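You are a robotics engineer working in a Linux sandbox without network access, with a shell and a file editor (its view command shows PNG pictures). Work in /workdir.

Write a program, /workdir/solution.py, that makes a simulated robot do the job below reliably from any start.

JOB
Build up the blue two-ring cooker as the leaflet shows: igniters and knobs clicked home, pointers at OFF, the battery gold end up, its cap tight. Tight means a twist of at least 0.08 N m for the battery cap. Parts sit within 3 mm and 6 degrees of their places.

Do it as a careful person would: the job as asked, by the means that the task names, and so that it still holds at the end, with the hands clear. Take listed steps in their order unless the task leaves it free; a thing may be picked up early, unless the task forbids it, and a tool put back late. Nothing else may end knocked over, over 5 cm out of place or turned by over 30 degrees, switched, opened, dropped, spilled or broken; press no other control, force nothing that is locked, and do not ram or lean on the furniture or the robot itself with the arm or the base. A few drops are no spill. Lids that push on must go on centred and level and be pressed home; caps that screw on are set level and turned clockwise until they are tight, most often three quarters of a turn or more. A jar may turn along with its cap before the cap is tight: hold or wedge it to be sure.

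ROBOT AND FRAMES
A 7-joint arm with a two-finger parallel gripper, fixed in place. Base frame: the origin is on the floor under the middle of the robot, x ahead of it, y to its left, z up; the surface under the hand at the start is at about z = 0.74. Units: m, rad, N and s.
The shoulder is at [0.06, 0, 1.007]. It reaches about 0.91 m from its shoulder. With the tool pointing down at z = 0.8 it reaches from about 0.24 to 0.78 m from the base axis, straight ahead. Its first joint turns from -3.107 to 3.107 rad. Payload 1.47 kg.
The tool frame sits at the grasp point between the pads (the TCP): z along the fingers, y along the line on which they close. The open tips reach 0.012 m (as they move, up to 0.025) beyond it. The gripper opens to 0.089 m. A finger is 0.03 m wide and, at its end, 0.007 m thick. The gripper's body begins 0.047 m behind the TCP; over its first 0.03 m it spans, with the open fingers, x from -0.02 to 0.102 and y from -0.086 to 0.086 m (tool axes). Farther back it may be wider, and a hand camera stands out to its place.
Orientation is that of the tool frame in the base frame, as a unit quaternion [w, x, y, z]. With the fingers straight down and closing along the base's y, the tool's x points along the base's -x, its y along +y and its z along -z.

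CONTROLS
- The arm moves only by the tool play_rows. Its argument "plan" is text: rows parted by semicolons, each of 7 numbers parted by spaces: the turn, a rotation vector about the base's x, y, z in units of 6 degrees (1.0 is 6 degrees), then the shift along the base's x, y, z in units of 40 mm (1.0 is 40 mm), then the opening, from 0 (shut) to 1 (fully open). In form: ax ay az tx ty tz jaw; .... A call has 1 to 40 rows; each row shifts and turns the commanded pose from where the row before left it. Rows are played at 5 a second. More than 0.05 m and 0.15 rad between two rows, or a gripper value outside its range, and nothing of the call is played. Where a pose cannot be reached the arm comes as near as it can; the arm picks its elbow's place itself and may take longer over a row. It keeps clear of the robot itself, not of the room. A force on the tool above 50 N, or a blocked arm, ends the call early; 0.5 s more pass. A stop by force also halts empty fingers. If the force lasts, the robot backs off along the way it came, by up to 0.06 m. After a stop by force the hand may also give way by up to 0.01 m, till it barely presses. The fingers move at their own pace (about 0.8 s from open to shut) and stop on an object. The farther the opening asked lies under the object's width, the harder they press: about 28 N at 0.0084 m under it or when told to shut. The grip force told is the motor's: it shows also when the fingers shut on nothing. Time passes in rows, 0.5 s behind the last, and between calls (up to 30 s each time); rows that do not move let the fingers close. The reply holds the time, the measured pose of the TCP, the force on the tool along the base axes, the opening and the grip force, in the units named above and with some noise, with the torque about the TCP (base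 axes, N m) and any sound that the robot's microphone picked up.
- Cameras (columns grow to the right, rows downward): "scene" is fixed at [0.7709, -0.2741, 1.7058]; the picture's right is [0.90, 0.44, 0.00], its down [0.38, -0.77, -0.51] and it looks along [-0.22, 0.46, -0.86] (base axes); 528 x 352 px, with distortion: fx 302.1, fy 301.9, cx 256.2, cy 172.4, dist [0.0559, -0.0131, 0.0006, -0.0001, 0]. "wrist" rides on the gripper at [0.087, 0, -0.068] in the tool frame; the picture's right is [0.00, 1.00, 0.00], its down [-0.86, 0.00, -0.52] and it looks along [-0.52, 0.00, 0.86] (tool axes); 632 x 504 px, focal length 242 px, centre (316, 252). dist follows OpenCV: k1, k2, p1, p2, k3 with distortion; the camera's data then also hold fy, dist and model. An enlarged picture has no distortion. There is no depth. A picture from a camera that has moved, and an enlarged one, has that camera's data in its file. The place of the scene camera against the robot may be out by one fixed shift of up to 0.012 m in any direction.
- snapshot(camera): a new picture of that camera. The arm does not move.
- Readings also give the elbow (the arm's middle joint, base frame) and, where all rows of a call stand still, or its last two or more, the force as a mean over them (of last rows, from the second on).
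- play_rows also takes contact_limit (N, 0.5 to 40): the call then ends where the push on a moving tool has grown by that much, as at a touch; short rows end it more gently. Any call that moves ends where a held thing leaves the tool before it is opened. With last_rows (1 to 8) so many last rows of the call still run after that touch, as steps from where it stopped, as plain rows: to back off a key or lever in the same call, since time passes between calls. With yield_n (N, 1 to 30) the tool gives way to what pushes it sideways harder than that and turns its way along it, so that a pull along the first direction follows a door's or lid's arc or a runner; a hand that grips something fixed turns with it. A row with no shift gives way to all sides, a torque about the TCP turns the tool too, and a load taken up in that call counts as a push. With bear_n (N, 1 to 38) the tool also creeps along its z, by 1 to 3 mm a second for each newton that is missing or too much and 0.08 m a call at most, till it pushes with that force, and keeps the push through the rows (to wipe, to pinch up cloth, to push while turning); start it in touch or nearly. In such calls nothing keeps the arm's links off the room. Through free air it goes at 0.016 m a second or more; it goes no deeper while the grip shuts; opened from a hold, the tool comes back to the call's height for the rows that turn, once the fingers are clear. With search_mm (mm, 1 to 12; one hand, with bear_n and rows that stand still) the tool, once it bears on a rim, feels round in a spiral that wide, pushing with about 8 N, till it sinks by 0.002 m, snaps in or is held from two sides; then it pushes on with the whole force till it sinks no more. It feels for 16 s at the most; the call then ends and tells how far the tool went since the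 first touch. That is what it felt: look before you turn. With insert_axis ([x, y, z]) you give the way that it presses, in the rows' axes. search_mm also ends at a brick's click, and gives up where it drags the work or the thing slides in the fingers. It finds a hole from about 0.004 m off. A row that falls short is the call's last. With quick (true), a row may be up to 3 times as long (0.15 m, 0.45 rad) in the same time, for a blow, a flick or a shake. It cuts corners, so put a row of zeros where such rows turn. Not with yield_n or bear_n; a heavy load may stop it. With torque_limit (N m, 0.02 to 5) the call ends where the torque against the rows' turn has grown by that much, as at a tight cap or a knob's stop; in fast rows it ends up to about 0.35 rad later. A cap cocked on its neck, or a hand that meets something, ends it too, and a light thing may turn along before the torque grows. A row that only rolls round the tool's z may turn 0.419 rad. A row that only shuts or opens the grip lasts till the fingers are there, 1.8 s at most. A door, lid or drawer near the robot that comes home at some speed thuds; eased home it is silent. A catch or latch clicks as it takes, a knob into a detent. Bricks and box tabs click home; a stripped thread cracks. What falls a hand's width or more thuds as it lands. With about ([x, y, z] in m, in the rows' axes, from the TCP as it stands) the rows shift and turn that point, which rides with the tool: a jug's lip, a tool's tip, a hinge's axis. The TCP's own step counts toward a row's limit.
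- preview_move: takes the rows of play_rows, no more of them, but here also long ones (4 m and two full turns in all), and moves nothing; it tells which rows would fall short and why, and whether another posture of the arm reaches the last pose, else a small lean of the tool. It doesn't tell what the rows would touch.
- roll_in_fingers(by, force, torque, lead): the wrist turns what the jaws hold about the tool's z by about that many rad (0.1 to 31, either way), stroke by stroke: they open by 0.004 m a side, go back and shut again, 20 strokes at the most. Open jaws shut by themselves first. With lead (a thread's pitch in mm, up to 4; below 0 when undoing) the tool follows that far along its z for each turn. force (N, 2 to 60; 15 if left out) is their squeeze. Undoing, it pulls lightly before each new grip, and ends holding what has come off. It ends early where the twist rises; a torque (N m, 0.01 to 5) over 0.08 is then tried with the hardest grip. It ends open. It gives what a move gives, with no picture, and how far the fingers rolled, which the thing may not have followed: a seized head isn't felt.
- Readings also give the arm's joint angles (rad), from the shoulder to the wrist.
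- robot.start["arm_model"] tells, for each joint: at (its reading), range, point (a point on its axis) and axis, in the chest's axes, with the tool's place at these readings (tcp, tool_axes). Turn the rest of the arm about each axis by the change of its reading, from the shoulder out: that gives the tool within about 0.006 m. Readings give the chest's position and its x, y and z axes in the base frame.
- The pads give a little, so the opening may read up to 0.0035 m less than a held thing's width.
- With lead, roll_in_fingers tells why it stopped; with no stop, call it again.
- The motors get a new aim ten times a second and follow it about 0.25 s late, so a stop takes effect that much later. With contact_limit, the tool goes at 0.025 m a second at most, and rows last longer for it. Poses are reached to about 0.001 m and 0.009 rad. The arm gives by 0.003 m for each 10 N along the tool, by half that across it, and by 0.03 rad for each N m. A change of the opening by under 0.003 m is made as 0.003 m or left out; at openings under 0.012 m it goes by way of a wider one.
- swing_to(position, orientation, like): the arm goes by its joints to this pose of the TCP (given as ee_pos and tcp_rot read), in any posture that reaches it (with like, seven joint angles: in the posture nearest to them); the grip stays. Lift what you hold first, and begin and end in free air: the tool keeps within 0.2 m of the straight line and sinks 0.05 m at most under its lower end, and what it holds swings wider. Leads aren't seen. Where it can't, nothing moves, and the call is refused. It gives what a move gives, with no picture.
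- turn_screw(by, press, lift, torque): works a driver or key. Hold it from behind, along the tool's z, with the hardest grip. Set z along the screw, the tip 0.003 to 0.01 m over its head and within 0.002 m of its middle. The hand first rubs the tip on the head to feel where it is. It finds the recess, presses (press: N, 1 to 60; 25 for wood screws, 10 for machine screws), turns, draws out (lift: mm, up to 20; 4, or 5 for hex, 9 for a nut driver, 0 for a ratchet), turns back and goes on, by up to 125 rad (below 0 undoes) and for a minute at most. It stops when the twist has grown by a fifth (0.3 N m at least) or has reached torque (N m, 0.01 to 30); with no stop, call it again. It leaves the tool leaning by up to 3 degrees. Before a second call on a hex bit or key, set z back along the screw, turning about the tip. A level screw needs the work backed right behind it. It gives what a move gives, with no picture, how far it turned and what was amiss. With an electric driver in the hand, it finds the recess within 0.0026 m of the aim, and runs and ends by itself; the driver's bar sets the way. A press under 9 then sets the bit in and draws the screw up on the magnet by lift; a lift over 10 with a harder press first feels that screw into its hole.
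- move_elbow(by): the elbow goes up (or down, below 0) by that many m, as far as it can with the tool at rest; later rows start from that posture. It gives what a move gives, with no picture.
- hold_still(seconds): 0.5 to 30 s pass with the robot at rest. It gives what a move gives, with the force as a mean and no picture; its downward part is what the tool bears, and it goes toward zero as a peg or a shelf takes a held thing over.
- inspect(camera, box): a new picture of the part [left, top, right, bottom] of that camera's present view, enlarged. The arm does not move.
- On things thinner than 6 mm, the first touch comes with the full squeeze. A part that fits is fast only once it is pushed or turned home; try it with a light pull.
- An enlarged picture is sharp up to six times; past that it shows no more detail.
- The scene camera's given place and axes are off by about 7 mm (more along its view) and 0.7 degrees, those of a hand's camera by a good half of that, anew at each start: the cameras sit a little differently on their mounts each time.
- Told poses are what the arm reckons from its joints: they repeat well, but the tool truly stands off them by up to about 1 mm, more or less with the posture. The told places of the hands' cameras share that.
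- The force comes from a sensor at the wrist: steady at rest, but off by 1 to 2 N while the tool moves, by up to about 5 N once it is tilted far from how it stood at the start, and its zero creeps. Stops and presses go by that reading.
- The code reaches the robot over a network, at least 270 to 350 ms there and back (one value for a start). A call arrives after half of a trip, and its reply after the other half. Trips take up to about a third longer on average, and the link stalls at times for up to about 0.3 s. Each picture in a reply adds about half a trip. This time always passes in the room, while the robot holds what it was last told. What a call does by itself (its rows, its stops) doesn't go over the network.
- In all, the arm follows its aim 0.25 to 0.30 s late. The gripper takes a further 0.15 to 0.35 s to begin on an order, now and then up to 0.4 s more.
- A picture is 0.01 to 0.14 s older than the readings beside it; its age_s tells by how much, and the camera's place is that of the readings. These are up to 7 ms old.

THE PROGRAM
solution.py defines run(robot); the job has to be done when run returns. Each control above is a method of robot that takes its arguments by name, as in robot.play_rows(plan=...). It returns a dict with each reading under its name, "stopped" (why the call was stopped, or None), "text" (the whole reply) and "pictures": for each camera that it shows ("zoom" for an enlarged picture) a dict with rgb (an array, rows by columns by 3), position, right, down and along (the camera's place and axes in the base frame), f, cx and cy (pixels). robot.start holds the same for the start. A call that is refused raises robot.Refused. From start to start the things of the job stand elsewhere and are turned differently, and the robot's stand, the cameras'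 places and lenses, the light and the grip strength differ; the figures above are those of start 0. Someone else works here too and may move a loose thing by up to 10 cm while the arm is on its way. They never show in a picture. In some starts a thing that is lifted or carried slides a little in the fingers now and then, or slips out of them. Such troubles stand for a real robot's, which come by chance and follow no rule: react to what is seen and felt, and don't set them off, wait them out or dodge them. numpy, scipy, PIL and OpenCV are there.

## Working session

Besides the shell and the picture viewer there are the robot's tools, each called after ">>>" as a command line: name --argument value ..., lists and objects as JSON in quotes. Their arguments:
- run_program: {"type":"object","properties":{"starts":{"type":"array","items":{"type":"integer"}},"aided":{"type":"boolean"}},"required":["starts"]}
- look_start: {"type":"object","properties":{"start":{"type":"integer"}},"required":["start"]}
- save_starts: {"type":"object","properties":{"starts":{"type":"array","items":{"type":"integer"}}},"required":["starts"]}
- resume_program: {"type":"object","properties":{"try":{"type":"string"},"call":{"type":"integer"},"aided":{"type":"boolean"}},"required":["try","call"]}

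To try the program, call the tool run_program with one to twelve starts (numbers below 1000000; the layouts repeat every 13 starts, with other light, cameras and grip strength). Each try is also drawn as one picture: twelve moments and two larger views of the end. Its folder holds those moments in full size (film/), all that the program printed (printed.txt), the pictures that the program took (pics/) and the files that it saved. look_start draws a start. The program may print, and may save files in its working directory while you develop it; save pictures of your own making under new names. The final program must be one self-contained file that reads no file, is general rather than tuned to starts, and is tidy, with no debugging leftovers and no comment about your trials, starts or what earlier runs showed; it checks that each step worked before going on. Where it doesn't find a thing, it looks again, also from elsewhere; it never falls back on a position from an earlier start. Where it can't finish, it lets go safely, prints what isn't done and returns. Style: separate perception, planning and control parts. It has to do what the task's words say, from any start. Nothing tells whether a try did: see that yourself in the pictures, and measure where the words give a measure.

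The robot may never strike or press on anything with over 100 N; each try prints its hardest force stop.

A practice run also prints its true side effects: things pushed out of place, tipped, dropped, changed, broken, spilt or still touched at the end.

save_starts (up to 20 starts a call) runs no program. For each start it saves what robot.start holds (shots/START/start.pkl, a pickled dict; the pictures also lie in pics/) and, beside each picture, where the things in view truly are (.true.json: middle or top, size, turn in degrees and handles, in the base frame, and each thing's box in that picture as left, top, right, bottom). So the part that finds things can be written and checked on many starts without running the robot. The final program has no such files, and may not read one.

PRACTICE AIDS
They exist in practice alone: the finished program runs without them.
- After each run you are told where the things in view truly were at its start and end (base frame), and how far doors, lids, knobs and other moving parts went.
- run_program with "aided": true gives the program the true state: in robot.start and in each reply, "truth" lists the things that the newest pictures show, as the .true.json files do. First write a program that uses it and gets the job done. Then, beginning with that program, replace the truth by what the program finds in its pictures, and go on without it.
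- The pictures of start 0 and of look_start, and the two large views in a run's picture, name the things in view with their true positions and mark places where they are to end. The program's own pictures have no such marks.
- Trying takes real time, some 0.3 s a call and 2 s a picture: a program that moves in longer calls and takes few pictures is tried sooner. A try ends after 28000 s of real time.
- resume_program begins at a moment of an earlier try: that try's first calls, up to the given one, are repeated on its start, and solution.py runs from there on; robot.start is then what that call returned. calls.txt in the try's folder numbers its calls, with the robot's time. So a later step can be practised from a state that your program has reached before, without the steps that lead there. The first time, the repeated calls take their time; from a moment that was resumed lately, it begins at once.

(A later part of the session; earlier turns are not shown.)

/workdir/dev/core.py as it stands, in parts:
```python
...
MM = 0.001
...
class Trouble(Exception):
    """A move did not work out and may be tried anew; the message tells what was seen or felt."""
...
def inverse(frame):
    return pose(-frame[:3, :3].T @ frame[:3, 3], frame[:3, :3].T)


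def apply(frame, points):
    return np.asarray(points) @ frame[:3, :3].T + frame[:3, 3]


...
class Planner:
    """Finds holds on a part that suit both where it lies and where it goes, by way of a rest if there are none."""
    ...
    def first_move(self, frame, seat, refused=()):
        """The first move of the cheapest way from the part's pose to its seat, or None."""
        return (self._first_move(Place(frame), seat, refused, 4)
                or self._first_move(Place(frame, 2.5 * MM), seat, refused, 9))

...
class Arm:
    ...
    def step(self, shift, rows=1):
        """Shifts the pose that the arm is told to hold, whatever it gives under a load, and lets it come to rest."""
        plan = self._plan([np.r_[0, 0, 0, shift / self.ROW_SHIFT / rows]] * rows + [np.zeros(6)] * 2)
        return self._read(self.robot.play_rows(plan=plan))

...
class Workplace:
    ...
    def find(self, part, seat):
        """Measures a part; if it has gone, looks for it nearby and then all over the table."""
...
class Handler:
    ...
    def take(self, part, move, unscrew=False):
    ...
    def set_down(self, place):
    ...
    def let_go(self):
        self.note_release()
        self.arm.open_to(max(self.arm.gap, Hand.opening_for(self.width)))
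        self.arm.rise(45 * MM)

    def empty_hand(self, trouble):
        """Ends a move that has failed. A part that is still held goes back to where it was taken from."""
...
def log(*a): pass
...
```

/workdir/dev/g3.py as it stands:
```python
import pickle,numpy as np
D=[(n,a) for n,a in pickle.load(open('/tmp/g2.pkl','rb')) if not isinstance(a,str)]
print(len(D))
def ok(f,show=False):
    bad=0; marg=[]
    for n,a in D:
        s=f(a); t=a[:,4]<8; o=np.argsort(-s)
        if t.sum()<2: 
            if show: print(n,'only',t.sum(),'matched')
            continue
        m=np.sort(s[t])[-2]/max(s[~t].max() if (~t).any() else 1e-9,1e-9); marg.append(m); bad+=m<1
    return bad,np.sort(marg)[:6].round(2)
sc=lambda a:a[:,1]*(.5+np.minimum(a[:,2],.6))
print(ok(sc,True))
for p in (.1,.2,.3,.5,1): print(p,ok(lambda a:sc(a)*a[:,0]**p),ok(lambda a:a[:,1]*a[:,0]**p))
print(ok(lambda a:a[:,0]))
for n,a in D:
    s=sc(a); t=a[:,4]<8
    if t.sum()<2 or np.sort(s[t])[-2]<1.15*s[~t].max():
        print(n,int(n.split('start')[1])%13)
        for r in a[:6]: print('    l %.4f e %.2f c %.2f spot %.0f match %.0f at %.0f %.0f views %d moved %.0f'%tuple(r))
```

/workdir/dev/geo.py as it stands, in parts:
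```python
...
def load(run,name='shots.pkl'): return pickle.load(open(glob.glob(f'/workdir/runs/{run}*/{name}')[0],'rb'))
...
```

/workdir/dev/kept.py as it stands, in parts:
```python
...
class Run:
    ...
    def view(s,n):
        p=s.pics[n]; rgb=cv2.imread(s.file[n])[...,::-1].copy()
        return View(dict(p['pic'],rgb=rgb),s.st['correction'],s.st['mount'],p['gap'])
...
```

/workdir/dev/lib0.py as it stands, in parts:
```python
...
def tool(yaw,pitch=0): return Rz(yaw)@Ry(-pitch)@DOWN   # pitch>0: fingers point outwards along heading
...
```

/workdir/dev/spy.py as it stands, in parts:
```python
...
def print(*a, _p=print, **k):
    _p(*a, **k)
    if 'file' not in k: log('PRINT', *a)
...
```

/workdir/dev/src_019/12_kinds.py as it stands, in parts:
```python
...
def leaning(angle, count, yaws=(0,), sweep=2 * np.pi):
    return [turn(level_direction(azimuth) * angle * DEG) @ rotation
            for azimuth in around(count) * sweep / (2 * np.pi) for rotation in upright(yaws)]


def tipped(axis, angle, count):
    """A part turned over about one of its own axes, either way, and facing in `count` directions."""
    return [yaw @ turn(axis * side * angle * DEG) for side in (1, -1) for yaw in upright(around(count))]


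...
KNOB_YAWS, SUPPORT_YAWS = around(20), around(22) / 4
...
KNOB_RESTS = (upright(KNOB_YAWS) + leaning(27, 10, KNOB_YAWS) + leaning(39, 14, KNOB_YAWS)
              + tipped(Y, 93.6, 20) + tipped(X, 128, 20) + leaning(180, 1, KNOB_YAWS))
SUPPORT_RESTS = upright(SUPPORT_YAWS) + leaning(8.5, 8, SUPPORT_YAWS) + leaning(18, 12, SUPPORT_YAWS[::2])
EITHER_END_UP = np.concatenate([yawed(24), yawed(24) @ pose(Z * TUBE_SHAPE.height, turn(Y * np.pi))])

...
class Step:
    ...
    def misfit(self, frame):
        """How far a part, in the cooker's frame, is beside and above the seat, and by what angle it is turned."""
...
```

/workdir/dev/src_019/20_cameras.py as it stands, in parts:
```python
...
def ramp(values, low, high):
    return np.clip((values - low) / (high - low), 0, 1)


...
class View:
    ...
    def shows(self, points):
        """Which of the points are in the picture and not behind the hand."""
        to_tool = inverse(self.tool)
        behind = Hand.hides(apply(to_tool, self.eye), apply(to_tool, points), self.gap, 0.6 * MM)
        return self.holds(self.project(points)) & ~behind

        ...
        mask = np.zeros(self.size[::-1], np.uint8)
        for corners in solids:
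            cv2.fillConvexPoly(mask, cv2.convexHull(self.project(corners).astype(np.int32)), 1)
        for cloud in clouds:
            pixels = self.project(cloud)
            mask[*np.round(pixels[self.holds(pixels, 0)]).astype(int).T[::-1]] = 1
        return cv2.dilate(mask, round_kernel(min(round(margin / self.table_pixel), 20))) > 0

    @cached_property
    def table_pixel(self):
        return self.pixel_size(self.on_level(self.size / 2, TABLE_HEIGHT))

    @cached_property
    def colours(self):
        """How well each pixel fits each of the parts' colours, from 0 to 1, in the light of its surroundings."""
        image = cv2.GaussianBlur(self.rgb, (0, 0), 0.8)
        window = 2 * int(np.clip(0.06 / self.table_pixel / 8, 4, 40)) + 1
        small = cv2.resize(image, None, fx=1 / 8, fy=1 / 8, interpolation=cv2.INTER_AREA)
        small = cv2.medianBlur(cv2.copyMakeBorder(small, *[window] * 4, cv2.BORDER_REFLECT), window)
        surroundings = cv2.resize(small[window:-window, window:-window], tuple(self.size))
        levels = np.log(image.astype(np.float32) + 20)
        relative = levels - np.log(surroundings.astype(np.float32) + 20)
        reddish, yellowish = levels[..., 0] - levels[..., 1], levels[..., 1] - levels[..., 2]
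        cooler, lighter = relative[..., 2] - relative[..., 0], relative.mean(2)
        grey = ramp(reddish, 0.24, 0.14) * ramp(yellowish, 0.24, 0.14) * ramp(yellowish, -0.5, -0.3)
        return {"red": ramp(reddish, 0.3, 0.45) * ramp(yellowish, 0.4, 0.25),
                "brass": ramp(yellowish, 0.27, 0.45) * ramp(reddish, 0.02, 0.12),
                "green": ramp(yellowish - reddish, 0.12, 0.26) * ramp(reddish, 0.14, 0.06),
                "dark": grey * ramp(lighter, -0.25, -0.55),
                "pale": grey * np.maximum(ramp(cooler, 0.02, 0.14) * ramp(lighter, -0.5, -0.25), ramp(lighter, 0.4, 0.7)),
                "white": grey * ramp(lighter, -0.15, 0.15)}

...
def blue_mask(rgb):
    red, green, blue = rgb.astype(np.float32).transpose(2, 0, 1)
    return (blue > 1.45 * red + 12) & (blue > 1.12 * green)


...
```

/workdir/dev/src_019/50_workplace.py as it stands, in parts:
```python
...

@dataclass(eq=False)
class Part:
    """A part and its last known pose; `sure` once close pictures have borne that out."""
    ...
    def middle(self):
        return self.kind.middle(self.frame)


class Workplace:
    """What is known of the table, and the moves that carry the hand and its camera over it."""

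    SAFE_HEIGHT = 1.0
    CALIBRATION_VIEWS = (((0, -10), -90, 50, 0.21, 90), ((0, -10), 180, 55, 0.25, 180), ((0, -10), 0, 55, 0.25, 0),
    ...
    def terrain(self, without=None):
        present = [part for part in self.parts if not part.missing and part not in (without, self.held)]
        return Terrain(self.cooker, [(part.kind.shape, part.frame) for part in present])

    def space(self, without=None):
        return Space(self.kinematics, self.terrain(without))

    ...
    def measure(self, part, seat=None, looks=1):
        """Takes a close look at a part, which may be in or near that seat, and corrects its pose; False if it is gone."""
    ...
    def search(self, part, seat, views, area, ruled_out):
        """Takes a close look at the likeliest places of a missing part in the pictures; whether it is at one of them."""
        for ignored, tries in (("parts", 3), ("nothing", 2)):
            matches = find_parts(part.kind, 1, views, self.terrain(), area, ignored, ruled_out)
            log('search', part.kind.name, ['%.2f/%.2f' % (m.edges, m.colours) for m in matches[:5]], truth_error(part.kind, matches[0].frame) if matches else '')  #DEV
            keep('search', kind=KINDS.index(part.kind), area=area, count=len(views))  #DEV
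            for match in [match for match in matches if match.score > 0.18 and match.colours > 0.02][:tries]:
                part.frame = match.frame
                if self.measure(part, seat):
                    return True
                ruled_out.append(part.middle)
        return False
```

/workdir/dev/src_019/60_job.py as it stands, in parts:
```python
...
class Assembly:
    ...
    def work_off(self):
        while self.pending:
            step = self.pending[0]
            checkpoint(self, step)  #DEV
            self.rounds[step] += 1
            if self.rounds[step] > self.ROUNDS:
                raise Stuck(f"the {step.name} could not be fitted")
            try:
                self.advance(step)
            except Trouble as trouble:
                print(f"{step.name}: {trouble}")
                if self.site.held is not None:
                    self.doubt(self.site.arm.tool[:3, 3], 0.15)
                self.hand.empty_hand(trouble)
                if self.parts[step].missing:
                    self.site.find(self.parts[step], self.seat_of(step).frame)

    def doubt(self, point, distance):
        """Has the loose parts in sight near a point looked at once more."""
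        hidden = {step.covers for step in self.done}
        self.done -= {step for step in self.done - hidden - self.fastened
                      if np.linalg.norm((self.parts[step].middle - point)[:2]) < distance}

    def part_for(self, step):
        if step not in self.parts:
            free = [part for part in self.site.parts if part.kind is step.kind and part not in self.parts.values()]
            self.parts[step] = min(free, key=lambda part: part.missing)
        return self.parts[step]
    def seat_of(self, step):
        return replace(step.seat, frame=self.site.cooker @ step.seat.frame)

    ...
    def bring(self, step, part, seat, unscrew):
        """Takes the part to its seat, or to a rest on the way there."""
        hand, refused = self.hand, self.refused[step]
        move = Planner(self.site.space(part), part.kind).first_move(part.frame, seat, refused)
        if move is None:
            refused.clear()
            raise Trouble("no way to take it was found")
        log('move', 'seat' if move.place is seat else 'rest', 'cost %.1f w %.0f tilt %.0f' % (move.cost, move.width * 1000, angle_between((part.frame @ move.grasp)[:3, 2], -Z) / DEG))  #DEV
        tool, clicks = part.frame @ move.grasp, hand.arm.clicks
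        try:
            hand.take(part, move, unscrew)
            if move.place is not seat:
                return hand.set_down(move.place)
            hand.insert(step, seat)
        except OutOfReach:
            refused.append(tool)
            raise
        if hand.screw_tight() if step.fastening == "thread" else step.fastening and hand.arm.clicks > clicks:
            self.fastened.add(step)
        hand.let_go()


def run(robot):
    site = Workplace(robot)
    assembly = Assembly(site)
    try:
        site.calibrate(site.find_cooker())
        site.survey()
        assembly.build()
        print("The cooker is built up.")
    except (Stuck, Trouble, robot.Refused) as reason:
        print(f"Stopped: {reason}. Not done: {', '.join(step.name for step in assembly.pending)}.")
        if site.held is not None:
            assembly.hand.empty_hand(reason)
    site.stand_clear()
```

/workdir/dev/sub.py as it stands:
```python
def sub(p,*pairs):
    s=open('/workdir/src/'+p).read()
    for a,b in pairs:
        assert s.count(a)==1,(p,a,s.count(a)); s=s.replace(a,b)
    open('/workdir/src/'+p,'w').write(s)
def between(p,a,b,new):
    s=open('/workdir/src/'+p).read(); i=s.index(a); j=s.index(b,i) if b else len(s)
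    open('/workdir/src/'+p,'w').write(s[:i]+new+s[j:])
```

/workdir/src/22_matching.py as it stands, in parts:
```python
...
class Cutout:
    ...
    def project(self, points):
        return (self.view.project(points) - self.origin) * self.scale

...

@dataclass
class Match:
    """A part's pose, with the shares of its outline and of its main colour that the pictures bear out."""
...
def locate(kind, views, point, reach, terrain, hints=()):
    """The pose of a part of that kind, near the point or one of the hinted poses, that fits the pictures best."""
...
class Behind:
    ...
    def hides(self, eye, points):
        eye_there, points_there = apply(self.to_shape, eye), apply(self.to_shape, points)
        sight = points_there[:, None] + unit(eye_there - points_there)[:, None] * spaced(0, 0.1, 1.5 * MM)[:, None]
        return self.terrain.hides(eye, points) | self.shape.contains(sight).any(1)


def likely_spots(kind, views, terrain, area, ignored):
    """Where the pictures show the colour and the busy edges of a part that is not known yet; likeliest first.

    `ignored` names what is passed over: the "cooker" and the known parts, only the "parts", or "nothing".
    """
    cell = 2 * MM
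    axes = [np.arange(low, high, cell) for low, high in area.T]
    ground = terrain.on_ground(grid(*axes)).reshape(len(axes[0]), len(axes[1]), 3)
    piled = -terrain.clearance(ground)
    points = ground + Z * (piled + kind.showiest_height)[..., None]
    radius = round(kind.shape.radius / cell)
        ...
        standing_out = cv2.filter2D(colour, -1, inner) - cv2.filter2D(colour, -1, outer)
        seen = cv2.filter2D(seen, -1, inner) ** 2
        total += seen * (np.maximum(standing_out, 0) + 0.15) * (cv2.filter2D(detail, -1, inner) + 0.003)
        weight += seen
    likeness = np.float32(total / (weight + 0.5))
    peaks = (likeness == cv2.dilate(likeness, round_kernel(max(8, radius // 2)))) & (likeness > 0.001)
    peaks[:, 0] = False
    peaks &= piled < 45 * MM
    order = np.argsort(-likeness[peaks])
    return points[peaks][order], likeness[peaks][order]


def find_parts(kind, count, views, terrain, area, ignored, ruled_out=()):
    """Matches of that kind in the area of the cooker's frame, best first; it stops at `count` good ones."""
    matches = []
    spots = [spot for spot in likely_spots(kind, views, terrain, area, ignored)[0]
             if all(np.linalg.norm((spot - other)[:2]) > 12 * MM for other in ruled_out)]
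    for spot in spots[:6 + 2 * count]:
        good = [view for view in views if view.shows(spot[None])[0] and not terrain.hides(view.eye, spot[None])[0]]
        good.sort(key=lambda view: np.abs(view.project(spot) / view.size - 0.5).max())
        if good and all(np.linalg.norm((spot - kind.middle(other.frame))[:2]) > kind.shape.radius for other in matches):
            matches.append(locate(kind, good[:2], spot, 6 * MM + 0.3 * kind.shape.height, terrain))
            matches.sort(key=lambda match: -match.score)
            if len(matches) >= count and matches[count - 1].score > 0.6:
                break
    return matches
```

```bash
cd /workdir/dev; export OMP_NUM_THREADS=1 OPENBLAS_NUM_THREADS=1
cat > e_tmp.py <<'E'
from sub import *
between('20_cameras.py','''    @cached_property
    def colours(self):''','''        grey = ramp(''','''    def _prevailing(self, thumbnail):
        """The colour that prevails round each pixel, from a thumbnail of the picture."""
        window = 2 * int(np.clip(0.06 / self.table_pixel / 8, 4, 40)) + 1
        medians = cv2.medianBlur(cv2.copyMakeBorder(thumbnail, *[window] * 4, cv2.BORDER_REFLECT), window)
        return cv2.resize(medians[window:-window, window:-window], tuple(self.size))

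    @cached_property
    def colours(self):
        """How well each pixel fits each of the parts' colours, from 0 to 1, in the light of its surroundings."""
        image = cv2.GaussianBlur(self.rgb, (0, 0), 0.8)
        thumbnail = cv2.resize(image, None, fx=1 / 8, fy=1 / 8, interpolation=cv2.INTER_AREA)
        blue, without_blue = blue_mask(thumbnail), thumbnail.copy()
        if not blue.all():
            without_blue[blue] = np.median(thumbnail[~blue], axis=0)
        levels, surroundings, ground = (np.log(each.astype(np.float32) + 20) for each in
                                        (image, self._prevailing(thumbnail), self._prevailing(without_blue)))
        reddish, yellowish = levels[..., 0] - levels[..., 1], levels[..., 1] - levels[..., 2]
        cooler, lighter = ground[..., 0] - ground[..., 2] - reddish - yellowish, (levels - surroundings).mean(2)
''')
sub('22_matching.py',
("""    order = np.argsort(-likeness[peaks])
    return points[peaks][order], likeness[peaks][order]
""","""    return sorted(zip(likeness[peaks], points[peaks]), key=lambda entry: -entry[0])
"""),
('''"""Where the pictures show the colour and the busy edges of a part that is not known yet; likeliest first.
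''','''"""How strongly and where the pictures show the colour and the busy edges of a part that is not known yet.
'''))
between('22_matching.py','def find_parts(',None,'''def find_parts(kind, count, views, terrain, area, ignored, ruled_out=()):
    """Matches of that kind in the area of the cooker's frame, likeliest first; it stops at `count` good ones."""
    merits = {}
    spots = [(likeness, spot) for likeness, spot in likely_spots(kind, views, terrain, area, ignored)
             if all(np.linalg.norm((spot - other)[:2]) > 12 * MM for other in ruled_out)]
    for likeness, spot in spots[:6 + 2 * count]:
        good = [view for view in views if view.shows(spot[None])[0] and not terrain.hides(view.eye, spot[None])[0]]
        good.sort(key=lambda view: np.abs(view.project(spot) / view.size - 0.5).max())
        if good and all(np.linalg.norm((spot - kind.middle(other.frame))[:2]) > kind.shape.radius for other in merits):
            match = locate(kind, good[:2], spot, 6 * MM + 0.3 * kind.shape.height, terrain)
            merits[match] = match.score * np.sqrt(likeness)
            if sum(match.score > 0.6 for match in merits) >= count:
                break
    return sorted(merits, key=merits.get, reverse=True)


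''')
sub('22_matching.py',("@dataclass\nclass Match:","@dataclass(eq=False)\nclass Match:"))
sub('50_workplace.py',("match.score > 0.18 and match.colours > 0.02","match.score > 0.14 and match.colours > 0.02"))
E
python3 e_tmp.py; cd ..; python3 dev/build.py; cd dev
sed -i 's/spots,like=likely_spots(IGNITER,V,terr,SEARCH_OUTLINE,.cooker.)/like,spots=zip(*likely_spots(IGNITER,V,terr,SEARCH_OUTLINE,"cooker"))/' g2.py
python3 g2.py 014,015,016,017,018,019; python3 g3.py | head -9; python3 m1.py 019_start6,017_start37,018_start50 igniter crown | cut -c1-200
```

```text
built 2159 lines
52
(np.int64(2), array([0.84, 0.84, 1.03, 1.05, 1.06, 1.07]))
0.1 (np.int64(2), array([0.88, 0.91, 1.05, 1.1 , 1.17, 1.2 ])) (np.int64(2), array([0.75, 0.96, 1.05, 1.08, 1.16, 1.17]))
0.2 (np.int64(2), array([0.92, 0.99, 1.08, 1.14, 1.29, 1.31])) (np.int64(1), array([0.81, 1.07, 1.08, 1.16, 1.25, 1.27]))
0.3 (np.int64(1), array([0.95, 1.07, 1.11, 1.18, 1.34, 1.35])) (np.int64(1), array([0.87, 1.11, 1.19, 1.24, 1.3 , 1.32]))
0.5 (np.int64(0), array([1.03, 1.17, 1.25, 1.28, 1.39, 1.42])) (np.int64(0), array([1.02, 1.17, 1.32, 1.32, 1.39, 1.42]))
1 (np.int64(0), array([1.06, 1.33, 1.49, 1.52, 1.53, 1.55])) (np.int64(0), array([1.3 , 1.33, 1.36, 1.46, 1.51, 1.52]))
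(np.int64(7), array([0.73, 0.86, 0.88, 0.96, 0.98, 0.98]))
/014_start0 0
37 208 igniter e0.41 c0.61 old [  99.3 -359.1  -72.6] t90/0 new [  99.3 -359.1  -72.6] t90/0 d 0.0 0
37 214 igniter e0.40 c0.63 old [  99.3 -359.2  -72.6] t91/0 new [  99.3 -359.2  -72.6] t91/0 d 0.0 0
37 229 igniter e0.40 c0.57 old [  99.2 -359.   -72.3] t90/0 new [  99.2 -359.   -72.3] t90/0 d 0.0 0
('igniter', False) 49 edges [0.4  0.4  0.41] colours [0. 0. 0.] 0.5s
('igniter', True) 52 edges [0.48 0.48 0.49] colours [0.36 0.4  0.4 ] 0.5s
('large crown', False) 15 edges [0.17 0.2  0.2 ] colours [0.06 0.3  0.4 ] 1.1s
('large crown', True) 26 edges [0.2  0.58 0.59] colours [0.4 0.4 0.4] 1.2s
('small crown', False) 5 edges [0.12 0.18 0.32] colours [0.14 0.16 0.4 ] 1.0s
('small crown', True) 23 edges [0.58 0.6  0.61] colours [0.4 0.4 0.4] 1.2s
```

```bash
cd /workdir/dev; export OMP_NUM_THREADS=1 OPENBLAS_NUM_THREADS=1
cat > e_tmp.py <<'E'
from sub import *
sub('12_kinds.py',
("""              + tipped(Y, 93.6, 20) + tipped(X, 128, 20) + leaning(180, 1, KNOB_YAWS))""",
"""              + leaning(180, 1, KNOB_YAWS)
              + [rotation for axis, angles in ((X, (65, 87, 108, 128, 154)), (Y, (65, 93.6, 120, 154)))
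                 for angle in angles for rotation in tipped(axis, angle, 20)])"""))
sub('60_job.py',
("""                print(f"{step.name}: {trouble}")
                if self.site.held is not None:
                    self.doubt(self.site.arm.tool[:3, 3], 0.15)
                self.hand.empty_hand(trouble)
                if self.parts[step].missing:
                    self.site.find(self.parts[step], self.seat_of(step).frame)

    def doubt(self, point, distance):
        \"\"\"Has the loose parts in sight near a point looked at once more.\"\"\"
        hidden = {step.covers for step in self.done}
""","""                print(f"{step.name}: {trouble}")
                self.recover(step, trouble)

    def recover(self, step, trouble):
        \"\"\"Frees the hand and finds the step's part again. What a carried part may have struck is checked anew.\"\"\"
        part, carrying, where = self.parts[step], self.site.held is not None, self.site.arm.tool[:3, 3]
        self.hand.empty_hand(trouble)
        if part.missing:
            self.site.find(part, self.seat_of(step).frame)
        if carrying:
            self.doubt(where, 0.15)

    def doubt(self, point, distance):
        \"\"\"Has the loose parts in sight near a point looked at once more.\"\"\"
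        hidden = {step.covers for step, part in self.parts.items()
                  if step.misfit(inverse(self.site.cooker) @ part.frame)[0] < step.kind.shape.radius}
"""))
E
python3 e_tmp.py; cd ..; python3 dev/build.py; cd dev; time python3 m1.py 018,019 knob | cut -c1-200
```

```text
built 2167 linesmultiprocessing.pool.RemoteTraceback: 
"""
Traceback (most recent call last):
  File "/workdir/dev/m1.py", line 6, in one
    R=Run(d); out=[]
  File "/workdir/dev/kept.py", line 8, in __init__
    s.st=pickle.load(open(sorted(glob.glob(d+'/state*.pkl'),key=os.path.getmtime)[-1],'rb'))
                          ~~~~~~~~~~~~~~~~~~~~~~~~~~~~~~~~~~~~~~~~~~~~~~~~~~~~~~~^^^^
IndexError: list index out of range
"""

The above exception was the direct cause of the following exception:

Traceback (most recent call last):
  File "/workdir/dev/m1.py", line 22, in <module>
    O=sum(Pool(2).map(one,sorted(sum((glob.glob('/workdir/runs/'+p+'*') for p in sys.argv[1].split(',')),[])),1),[]); S=collections.defaultdict(list)
          ~~~~~~~~~~~^^^^^^^^^^^^^^^^^^^^^^^^^^^^^^^^^^^^^^^^^^^^^^^^^^^^^^^^^^^^^^^^^^^^^^^^^^^^^^^^^^^^^^^^^^^
IndexError: list index out of range

real	7m13.365s
user	14m6.947s
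sys	0m0.610s
```

```bash
cd /workdir/dev; export OMP_NUM_THREADS=1 OPENBLAS_NUM_THREADS=1
sed -i "s#sorted(sum((glob.glob('/workdir/runs/'+p+'\*') for p in sys.argv\[1\].split(',')),\[\]))#[d for p in sys.argv[1].split(',') for d in sorted(glob.glob('/workdir/runs/'+p+'*')) if os.path.exists(d+'/states.pkl')]#" m1.py; time python3 m1.py 019 knob | cut -c1-200
```

```text
54 1124 knob e0.48 c0.81 old [ 0.7  1.6 -3.5] t132/109 new [-0.3  0.6 -0.4] t110/109 d 3.4 166
54 1386 knob e0.57 c0.48 old [ 0.1 -2.3 -0.4] t92/109 new [-0.5  0.7 -0.7] t110/109 d 3.1 157
54 1452 knob e0.37 c0.06 old [126.5 240.1  56. ] t52/109 new [126.5 240.1  56. ] t52/109 d 0.0 0
56 877 knob e0.43 c0.80 old [ -6.6   6.6 -11.1] t2/0 new [ -6.6   6.6 -11.1] t2/0 d 0.0 0
63 1521 knob e0.58 c1.00 old [0.6 0.1 1. ] t126/126 new [0.6 0.1 1. ] t126/126 d 0.0 180
('knob', False) 34 edges [0.26 0.37 0.43] colours [0. 0. 0.] 3.1s
('knob', True) 112 edges [0.48 0.52 0.54] colours [0.21 0.37 0.38] 3.0s
real	3m50.618s
user	7m24.258s
sys	0m0.369s
```

```bash
cd /workdir/dev; cat > e_tmp.py <<'E'
from sub import *
sub('60_job.py',
("""            refused.clear()
            raise Trouble("no way to take it was found")
""","""            refused.clear()
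            self.make_room(part)
            raise Trouble("no way to take it was found")
"""),
("""        hand.let_go()


def run(""","""        hand.let_go()

    def make_room(self, part):
        \"\"\"Takes a loose part away that lies close to one which the fingers can't get at.\"\"\"
        site, fitted = self.site, [self.parts[step] for step in self.done]
        gaps = {other: cdist(part.points, other.points).min() for other in site.parts
                if other is not part and other not in fitted and not other.missing}
        for other in sorted(gaps, key=gaps.get):
            if gaps[other] < 25 * MM and site.measure(other):
                planner = Planner(site.space(other), other.kind)
                rests = planner.rests(other.middle, other.kind.layovers[0], 1)
                move = planner.first_move(other.frame, rests[0]) if rests else None
                if move is not None:
                    self.hand.take(other, move)
                    return self.hand.set_down(move.place)


def run("""))
sub('50_workplace.py',
("""        return self.kind.middle(self.frame)

""","""        return self.kind.middle(self.frame)

    @property
    def points(self):
        return apply(self.frame, self.kind.shape.sparse)

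"""))
E
python3 e_tmp.py; cd ..; python3 dev/build.py; python3 dev/lint.py; cat dev/build.py; grep -n "no way" -B3 runs/019_start59/log.txt | head -20 | cut -c1-160; python3 - <<'E'
import pickle
print([(s['n'],s['step']) for s in pickle.load(open('/workdir/runs/019_start59/states.pkl','rb'))])
E
head -5 runs/019_start59/calls.txt; wc -l runs/019_start59/calls.txt runs/019_start59/replies.txt; cat dev/drop.py
```

```text
built 2186 lines
undefined set()
unused {'run'}
long []
import sys,glob
src=''.join(open(f).read() for f in sorted(glob.glob('/workdir/src/*.py')))
open('/workdir/dev/core.py','w').write(src+'\ndef log(*a): pass\ndef truth_error(*a): pass\ndef keep(*a,**k): pass\ndef checkpoint(*a): pass\n')
if len(sys.argv)==1: src=''.join(l for l in src.splitlines(True) if not l.rstrip().endswith('#DEV'))
for f in sys.argv[1:]: src+='\n\n'+(open(f).read() if '=' not in f else f)
open('/workdir/solution.py','w').write(src.rstrip()+'\n')
compile(src,'solution.py','exec'); print('built',src.count('\n'),'lines')
12-[100] measure igniter e 0.19 c 0.40 moved [-0.  -0.1  0.9] <est-true [ 70.3 -50.   54.1] tilt 12/90>
13-[106] measure igniter e 0.46 c 0.50 moved [0.1 0.4 0.4] <est-true [ 0.2 -0.   0.4] tilt 90/90>
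14-[112] measure igniter e 0.47 c 0.46 moved [ 0.1  0.1 -0.2] <est-true [0.3 0.  0.3] tilt 90/90>
15:[112] PRINT left igniter: no way to take it was found
16-[120] measure igniter e 0.49 c 0.38 moved [ 0.2  0.2 -0.2] <est-true [0.5 0.2 0.1] tilt 90/90>
17:[120] PRINT left igniter: no way to take it was found
18-[128] measure igniter e 0.49 c 0.40 moved [ 0.2 -0.   0.2] <est-true [0.7 0.2 0.3] tilt 90/90>
19:[128] PRINT left igniter: no way to take it was found
20-[136] measure igniter e 0.50 c 0.41 moved [-0.1 -0.  -0.3] <est-true [0.5 0.1 0. ] tilt 90/90>
21:[136] PRINT left igniter: no way to take it was found
22-[144] measure igniter e 0.49 c 0.39 moved [-0.2 -0.   0.4] <est-true [0.3 0.1 0.4] tilt 90/90>
23:[144] PRINT left igniter: no way to take it was found
24-[152] measure igniter e 0.50 c 0.41 moved [ 0.  -0.  -0.2] <est-true [0.4 0.1 0.2] tilt 90/90>
25:[152] PRINT left igniter: no way to take it was found
26-[160] measure igniter e 0.49 c 0.41 moved [ 0.3  0.  -0.1] <est-true [0.6 0.1 0.1] tilt 90/90>
27:[160] PRINT left igniter: no way to take it was found
28-[168] measure igniter e 0.49 c 0.40 moved [-0.2  0.1  0.4] <est-true [0.4 0.2 0.5] tilt 90/90>
29:[168] PRINT left igniter: no way to take it was found
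30-[176] measure igniter e 0.48 c 0.41 moved [-0.1 -0.1 -0.4] <est-true [0.3 0.1 0.1] tilt 90/90>
31:[176] PRINT left igniter: no way to take it was found
[(65, 0), (106, 0), (114, 0), (122, 0), (130, 0), (138, 0), (146, 0), (154, 0), (162, 0), (170, 0), (178, 0), (178, 1), (204, 1), (233, 1), (253, 1), (259, 2), (291, 2), (326, 2), (352, 2), (358, 3), (386, 3), (392, 4), (434, 2), (440, 4), (465, 4), (490, 4), (517, 4), (523, 5), (558, 3), (564, 5), (598, 3), (604, 5), (631, 5), (637, 6), (672, 4), (678, 6), (705, 6), (711, 7), (746, 5), (752, 7), (780, 7), (786, 8), (820, 8), (855, 8), (881, 8), (887, 9), (899, 9), (945, 9), (951, 10), (980, 10), (986, 11), (1014, 11), (1020, 12), (1055, 12), (1083, 12), (1105, 12), (1111, 13), (1145, 13), (1169, 13), (1175, 6), (1181, 7), (1187, 8), (1193, 9)]
1 3.2 s swing_to
2 3.5 s preview_move
3 4.8 s play_rows
4 5.1 s inspect
5 5.8 s preview_move
  1201 runs/019_start59/calls.txt
  1201 runs/019_start59/replies.txt
  2402 total
DROP_P = 0.45; DROPPED = set(); RNG = None
_follow, _hover, _advance, _build = Arm.follow, Handler.hover_over, Assembly.advance, Assembly.build
Assembly.ROUNDS = 10
def advance(self, step):
    global STEP; STEP = step; _advance(self, step)
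def hover(self, place, height):
    global RNG
    if RNG is None: RNG = np.random.default_rng(int(abs(self.site.cooker[:3, 3].sum()) * 1e7))
    if STEP not in DROPPED and RNG.random() < (0.15 if STEP.kind is IGNITER else 0.75 if STEP.kind in (KNOB, *CROWNS, *BURNER_CAPS) else 0.3): self.arm.drop = self.width; DROPPED.add(STEP)
    try: return _hover(self, place, height)
    finally: self.arm.drop = None
def follow(self, path, stride=0.04, rest=0, **options):
    rows = self._rows(path, stride)
    if not getattr(self, 'drop', None) or len(rows) < 5 or options: return _follow(self, path, stride, rest, **options)
    k = int(RNG.integers(1, min(len(rows) - 2, 30))); first = self._plan(rows[:k]); self.jaw = (self.drop + 5 * MM) / Hand.OPEN
    self._read(self.robot.play_rows(plan=first + '; ' + self._plan((rows[k:k + 3] + [np.zeros(6)] * 5)[:6])))
    log('DROP row', k, 'of', len(rows), apply(inverse(SPY.site.cooker), self.tool[:3, 3]) * 1000)
    self.drop = None; self.open_to(0); raise Slipped('dropped for practice')
def build(self):
    for _ in range(4):
        try: return _build(self)
        except Stuck as e:
            print('GAVE UP', e); s = self.pending[0]; self.done.add(s); self.fastened.add(s)
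Arm.follow, Handler.hover_over, Assembly.advance, Assembly.build = follow, hover, advance, build
```

```bash
cd /workdir; python3 dev/build.py dev/spy.py "LAST=1" "RESUME=('019_start59',106)"
```

```text
built 2279 lines
```

>>> resume_program --try "019_start59" --call 106 --aided true

```text
start 59: the program ran to its end; ended at 446 s after 117 calls; force stops 0; side effects: none; picture: runs/020_start59/film.png
truly, at the start (base frame, m): mixing tube middle [0.397, 0.443, 0.763], turned 134.0 degrees; large burner crown middle [0.236, 0.375, 0.761], turned 34.0 degrees; large burner cap middle [0.363, 0.391, 0.759], turned -45.0 degrees; round pan support middle [0.316, 0.557, 0.778], turned -1.0 degrees; mixing tube middle [0.557, 0.106, 0.763], turned -135.0 degrees; small burner crown middle [0.818, -0.165, 0.761], turned -145.0 degrees; small burner cap middle [0.752, 0.02, 0.759], turned 93.0 degrees; round pan support middle [0.942, -0.018, 0.779], turned 113.0 degrees; igniter battery middle [0.425, 0.217, 0.777], turned 40.0 degrees; spark igniter middle [0.335, 0.325, 0.756], turned 79.0 degrees; control knob middle [0.388, 0.317, 0.763], turned 127.0 degrees; spark igniter middle [0.621, -0.046, 0.744], turned 51.0 degrees; control knob middle [0.588, 0.016, 0.763], turned 105.0 degrees; battery cap middle [0.534, 0.071, 0.766], turned 31.0 degrees
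truly, at the end (base frame, m): mixing tube middle [0.397, 0.443, 0.763], turned 134.0 degrees; large burner crown middle [0.236, 0.375, 0.761], turned 34.0 degrees; large burner cap middle [0.363, 0.391, 0.759], turned -45.0 degrees; round pan support middle [0.316, 0.557, 0.778], turned -1.0 degrees; mixing tube middle [0.557, 0.106, 0.763], turned -135.0 degrees; small burner crown middle [0.818, -0.165, 0.761], turned -145.0 degrees; small burner cap middle [0.752, 0.021, 0.759], turned 93.0 degrees; round pan support middle [0.942, -0.018, 0.779], turned 113.0 degrees; igniter battery middle [0.425, 0.217, 0.777], turned 40.0 degrees; spark igniter middle [0.613, 0.297, 0.822], turned -93.0 degrees; control knob middle [0.294, 0.429, 0.763], turned -90.0 degrees; spark igniter middle [0.621, -0.046, 0.744], turned 51.0 degrees; control knob middle [0.588, 0.016, 0.763], turned 105.0 degrees; battery cap middle [0.534, 0.071, 0.766], turned 31.0 degrees; two-ring cooker body middle [0.627, 0.245, 0.786], turned -45.0 degrees; birch plywood board middle [0.605, 0.223, 0.753], turned -45.0 degrees
left igniter: no way to take it was found
line 2254, in checkpoint
    if ix(step) >= LAST: raise Stuck('dev stop')
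                         ^^^^^^^^^^^^^^^^^^^^^^^
<run_path>.Stuck: dev stop
```

```bash
cd /workdir; cut -c1-170 runs/020_start59/log.txt | head -40; export OMP_NUM_THREADS=1 OPENBLAS_NUM_THREADS=1; python3 dev/build.py; cd dev; (python3 mock.py 3 1 0.3 | tail -5 | cut -c1-200) & (python3 mock.py 11 2 0.3 | tail -5 | cut -c1-200); wait
```

```text
[107] ===== 0 left igniter clock 230.4
[113] measure igniter e 0.48 c 0.68 moved [ 0.2  0.1 -0.1] <est-true [0.4 0.1 0.4] tilt 90/90>
[119] measure knob e 0.61 c 0.99 moved [-1.   1.7  0.6] <est-true [0.1 0.4 0.3] tilt 1/0>
[123] hover e 0.59 shift [ 0.2 -0.1 -0. ] <est-true [0.3 0.3 0.2] tilt 1/0>
[126] at grasp [ 0.4  0.3 -0.2] [ 0.  -0.2 -0.2]
[127] gripped gap 12.0 of 12.0 [ 0.  -0.1  0. ]
[132] hold e 0.60 shift [-0.1 -0.1  0.3] turn [-0.2  0.6 -0. ] <est-true [-0.3  0.3 -0.1] tilt 1/1>
[136] set down [0.2 0.1 0.2] [ 0.2 -0.2  0.6]
[138] PRINT left igniter: no way to take it was found
[146] measure igniter e 0.47 c 0.41 moved [ 3.7 -7.2  0.2] <est-true [ 0.1 -0.1 -0.4] tilt 90/90>
[146] move rest cost 7.6 w 26 tilt 0
[150] hover e 0.54 shift [ 0.2  0.1 -0. ] <est-true [ 0.3 -0.1 -0.5] tilt 90/90>
[153] at grasp [0.5 0.5 0.3] [ 0.1  0.  -0.1]
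[154] gripped gap 25.6 of 25.7 [ 0.1  0.2 -0.3]
[159] hold e 0.66 shift [-0.  -0.3  0.3] turn [ 0.3  0.1 -0.4] <est-true [0.  0.3 0.3] tilt 90/91>
[163] set down [ 0.3  0.3 -0.1] [0.3 0.  0.4]
[171] measure igniter e 0.56 c 0.40 moved [ 0.2 -0.  -0.2] <est-true [0.4 0.5 0.4] tilt 90/90>
[171] move seat cost 2.0 w 9 tilt 67
[176] hover e 0.58 shift [ 0.4 -0.2 -0. ] <est-true [0.8 0.3 0.4] tilt 90/90>
[179] at grasp [ 0.2 -0.1 -0.6] [0.1 0.1 0. ]
[180] gripped gap 8.8 of 9.1 [0.  0.2 0. ]
[185] hold e 0.49 shift [-0.1 -0.1  0.3] turn [-0.5 -1.1  0.2] <est-true [ 0.3  0.4 -0. ] tilt 1/1>
[185] fixture [-0.1  0.3  0. ]
[193] lowered [ 0.4 -0.4  1.4] lift 0.0 [-0.4  0.2  1.4]
[201] measure igniter e 0.66 c 0.40 moved [-0.  -0.   0.1] <est-true [ 0.2 -0.  -0.4] tilt 0/0>
[201] misfit 0.5 1.6 0.3 [0.4 0.2 1.6]
[209] press touch True [-0.4  0.4 -3.1] [-0.1  0.2  0.6]
[213] SOUND snap
[213]    pushed [-4.7 -1.8 13. ] 1.3
[214] pressed [ 0.8  0.8 -4.4] [-0.1  0.4  0.5] 1
[221] measure igniter e 0.66 c 0.40 moved [-0.2  0.1 -1.3] <est-true [0.  0.1 0.3] tilt 0/0>
[221] misfit 0.3 0.3 0.2 [0.2 0.2 0.3]
[221] ===== 1 right igniter clock 441.0
[221] Traceback (most recent call last):
  File "solution.py", line 2271, in run
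    job.build(); print('BUILT')
    ~~~~~~~~~^^
  File "solution.py", line 2102, in build
    self.work_off()
    ~~~~~~~~~~~~~^^
built 2186 lines
left mixing tube: it slipped out of the fingers
small crown: it slipped out of the fingers
small burner cap: it slipped out of the fingers
Stopped: the battery cap could not be fitted. Not done: battery cap, left knob, right knob.
11 calls 1032 rounds [5, 3, 3, 3, 2, 5, 2, 4, 2, 2, 2, 17, 0, 0] 101s
small crown: it slipped out of the fingers
small crown: it slipped out of the fingers
large burner cap: it slipped out of the fingers
Stopped: the battery cap could not be fitted. Not done: battery cap, left knob, right knob.
3 calls 1161 rounds [4, 3, 6, 5, 7, 5, 3, 2, 2, 2, 2, 17, 0, 0] 127s
```

```bash
cd /workdir/dev; cat mock.py
```

```text
"""Control-flow test: a kinematic fake robot; perception results are replaced by the fake's truth."""
import sys; sys.path.insert(0,'/workdir/dev')
import core; from t_close import *
S=int(sys.argv[1]); rng=np.random.default_rng(int(sys.argv[2]) if len(sys.argv)>2 else 0); P=float(sys.argv[3]) if len(sys.argv)>3 else 0
D=data(S); start=pickle.load(open(f'/workdir/shots/{S}/start.pkl','rb')); TRUE=[[k,g.copy()] for k,g,_ in gt(S)]
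class Fake:
    Refused=type('Refused',(Exception,),{})
    def __init__(s):
        s.start=start; s.K=Kinematics(start); s.tool=pose(start['ee_pos'],FINGERS_DOWN); s.q=np.array(start['joint angles']); s.gap=.0888; s.held=None; s.n=0; s.fz=0
    def reply(s,stopped=None,**k):
        s.n+=1; s.q=s.K.solve(s.tool[None],s.q)[0][0]
        return dict(k,stopped=stopped,text='every row is in reach',clock=s.n,ee_pos=s.tool[:3,3].copy(),tcp_rot=np.roll(Rotation.from_matrix(s.tool[:3,:3]).as_quat(),1),ft_force=[0,0,s.fz],finger_gap=s.gap,**{'joint angles':s.q})
    def play_rows(s,plan,**o):
        rows=np.array([r.split() for r in plan.split(';')],float); assert len(rows)<=40 and np.linalg.norm(rows[:,3:6],axis=1).max()*.04<=.05 and np.linalg.norm(rows[:,:3],axis=1).max()*6*DEG<=.15
        for r in rows:
            s.tool=pose(s.tool[:3,3]+r[3:6]*.04,turn(r[:3]*6*DEG)@s.tool[:3,:3]); s.q=s.K.solve(s.tool[None],s.q)[0][0]
        want=rows[-1,6]*.0888
        if s.held and want>0: s.held=None
        if want==0 and s.gap>0 and not s.held and not rows[:,:6].any():
            t=min([t for t in TRUE if t[0] is JOB.pending[0].kind],key=lambda t:np.linalg.norm(apply(t[1],t[0].shape.sparse)-apply(s.tool,Z*.018),axis=1).min()); s.held=(t,inverse(s.tool)@t[1]); s.gap=JOB.hand.width-.0005
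        if s.held: s.held[0][1]=s.tool@s.held[1]
        else: s.gap=want
        if s.held and len(rows)>8 and not o and rng.random()<P:
            t=s.held[0]; s.held=None; s.gap=0; pts,rad=JOB.site.terrain().bare_spots(); ok=rad>t[0].shape.size/2+.005 if t[0] is not SUPPORT else rad>.075
            t[1]=t[0].resting((t[0].rests[-1] if rng.random()<.5 and t[0] is not SUPPORT else np.eye(3)) if t[0] is not IGNITER else t[0].rests[-1],pts[ok][np.linalg.norm(pts[ok]-s.tool[:3,3],axis=1).argmin()]); return s.reply('the held thing left the tool')
        if s.gap==0 and o.get('contact_limit')==2.0: s.tool=shifted(s.tool,Z*.007); s.touch=1; return s.reply('touch')
        if s.gap==0 and not o and getattr(s,'touch',0): s.touch=0; return s.reply(heard='snap')
        if s.held and o.get('contact_limit')==4.0 and rng.random()<P*3: s.tool=shifted(s.tool,Z*.012); return s.reply('touch')
        if s.held and 'bear_n' in o and rng.random()<.7: s.tool=shifted(s.tool,-Z*.011); s.held[0][1]=s.tool@s.held[1]
        return s.reply()
    def preview_move(s,plan): return s.reply()
    def swing_to(s,position,orientation,like):
        s.tool=pose(position,Rotation.from_quat(np.roll(orientation,-1)).as_matrix()); s.q=np.array(like); return s.reply()
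    def roll_in_fingers(s,by,torque,lead):
        if by<0: return s.reply()
        s.held=None; s.gap=.044; return s.reply('torque asked',**{'fingers rolled':6. if rng.random()>P*4 else 1.})
    def inspect(s,camera,box):
        c=s.tool@D['mount']; return {'pictures':{'zoom':dict(rgb=np.zeros((504,632,3),np.uint8),f=600,cx=316,cy=252,position=c[:3,3],right=c[:3,0],down=c[:3,1],along=c[:3,2])}}
def near(kind,p,lim=.015):
    t=min((t for t in TRUE if t[0] is kind),key=lambda t:np.linalg.norm(kind.middle(t[1])-p))
    return Match(t[1],.7,.7) if np.linalg.norm(kind.middle(t[1])-p)<lim else Match(pose(p),.2,0)
core.locate=lambda kind,views,p,reach,terrain,hints=():near(kind,p)
core.best_match=lambda kind,frames,*a,**k:near(kind,kind.middle(frames[0]))
core.refine=lambda shape,frame,*a,**k:(frame,0)
core.find_parts=lambda kind,count,views,terrain,*a:[Match(t[1],.7,.7) for t in TRUE if t[0] is kind and all(np.linalg.norm(f[:3,3]-t[1][:3,3])>.004 for _,f in terrain.things)]
def cal(s,v): s.cooker=D['cooker']
Workplace.find_cooker=lambda s:None; Workplace.calibrate=cal
A0=Assembly.__init__
def init(s,site):
    global JOB; JOB=s; A0(s,site)
Assembly.__init__=init
if len(sys.argv)>4: core.log=print
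t0=time.time(); F=Fake(); core.run(F); print(S,'calls',F.n,'rounds',list(JOB.rounds.values()),'%.0fs'%(time.time()-t0))
```

```bash
cd /workdir/dev; export OMP_NUM_THREADS=1 OPENBLAS_NUM_THREADS=1; (python3 mock.py 3 1 0.1 | tail -3 | cut -c1-200) & (python3 mock.py 11 2 0.15 | tail -3 | cut -c1-200); wait; cd ..; python3 dev/build.py dev/spy.py
```

```text
left pan support: it slipped out of the fingers
The cooker is built up.
11 calls 582 rounds [4, 3, 4, 2, 2, 2, 4, 3, 4, 3, 2, 2, 3, 3] 55s
battery: it slipped out of the fingers
The cooker is built up.
3 calls 604 rounds [4, 3, 4, 3, 2, 2, 4, 4, 4, 4, 3, 3, 3, 3] 59s
built 2275 lines
```

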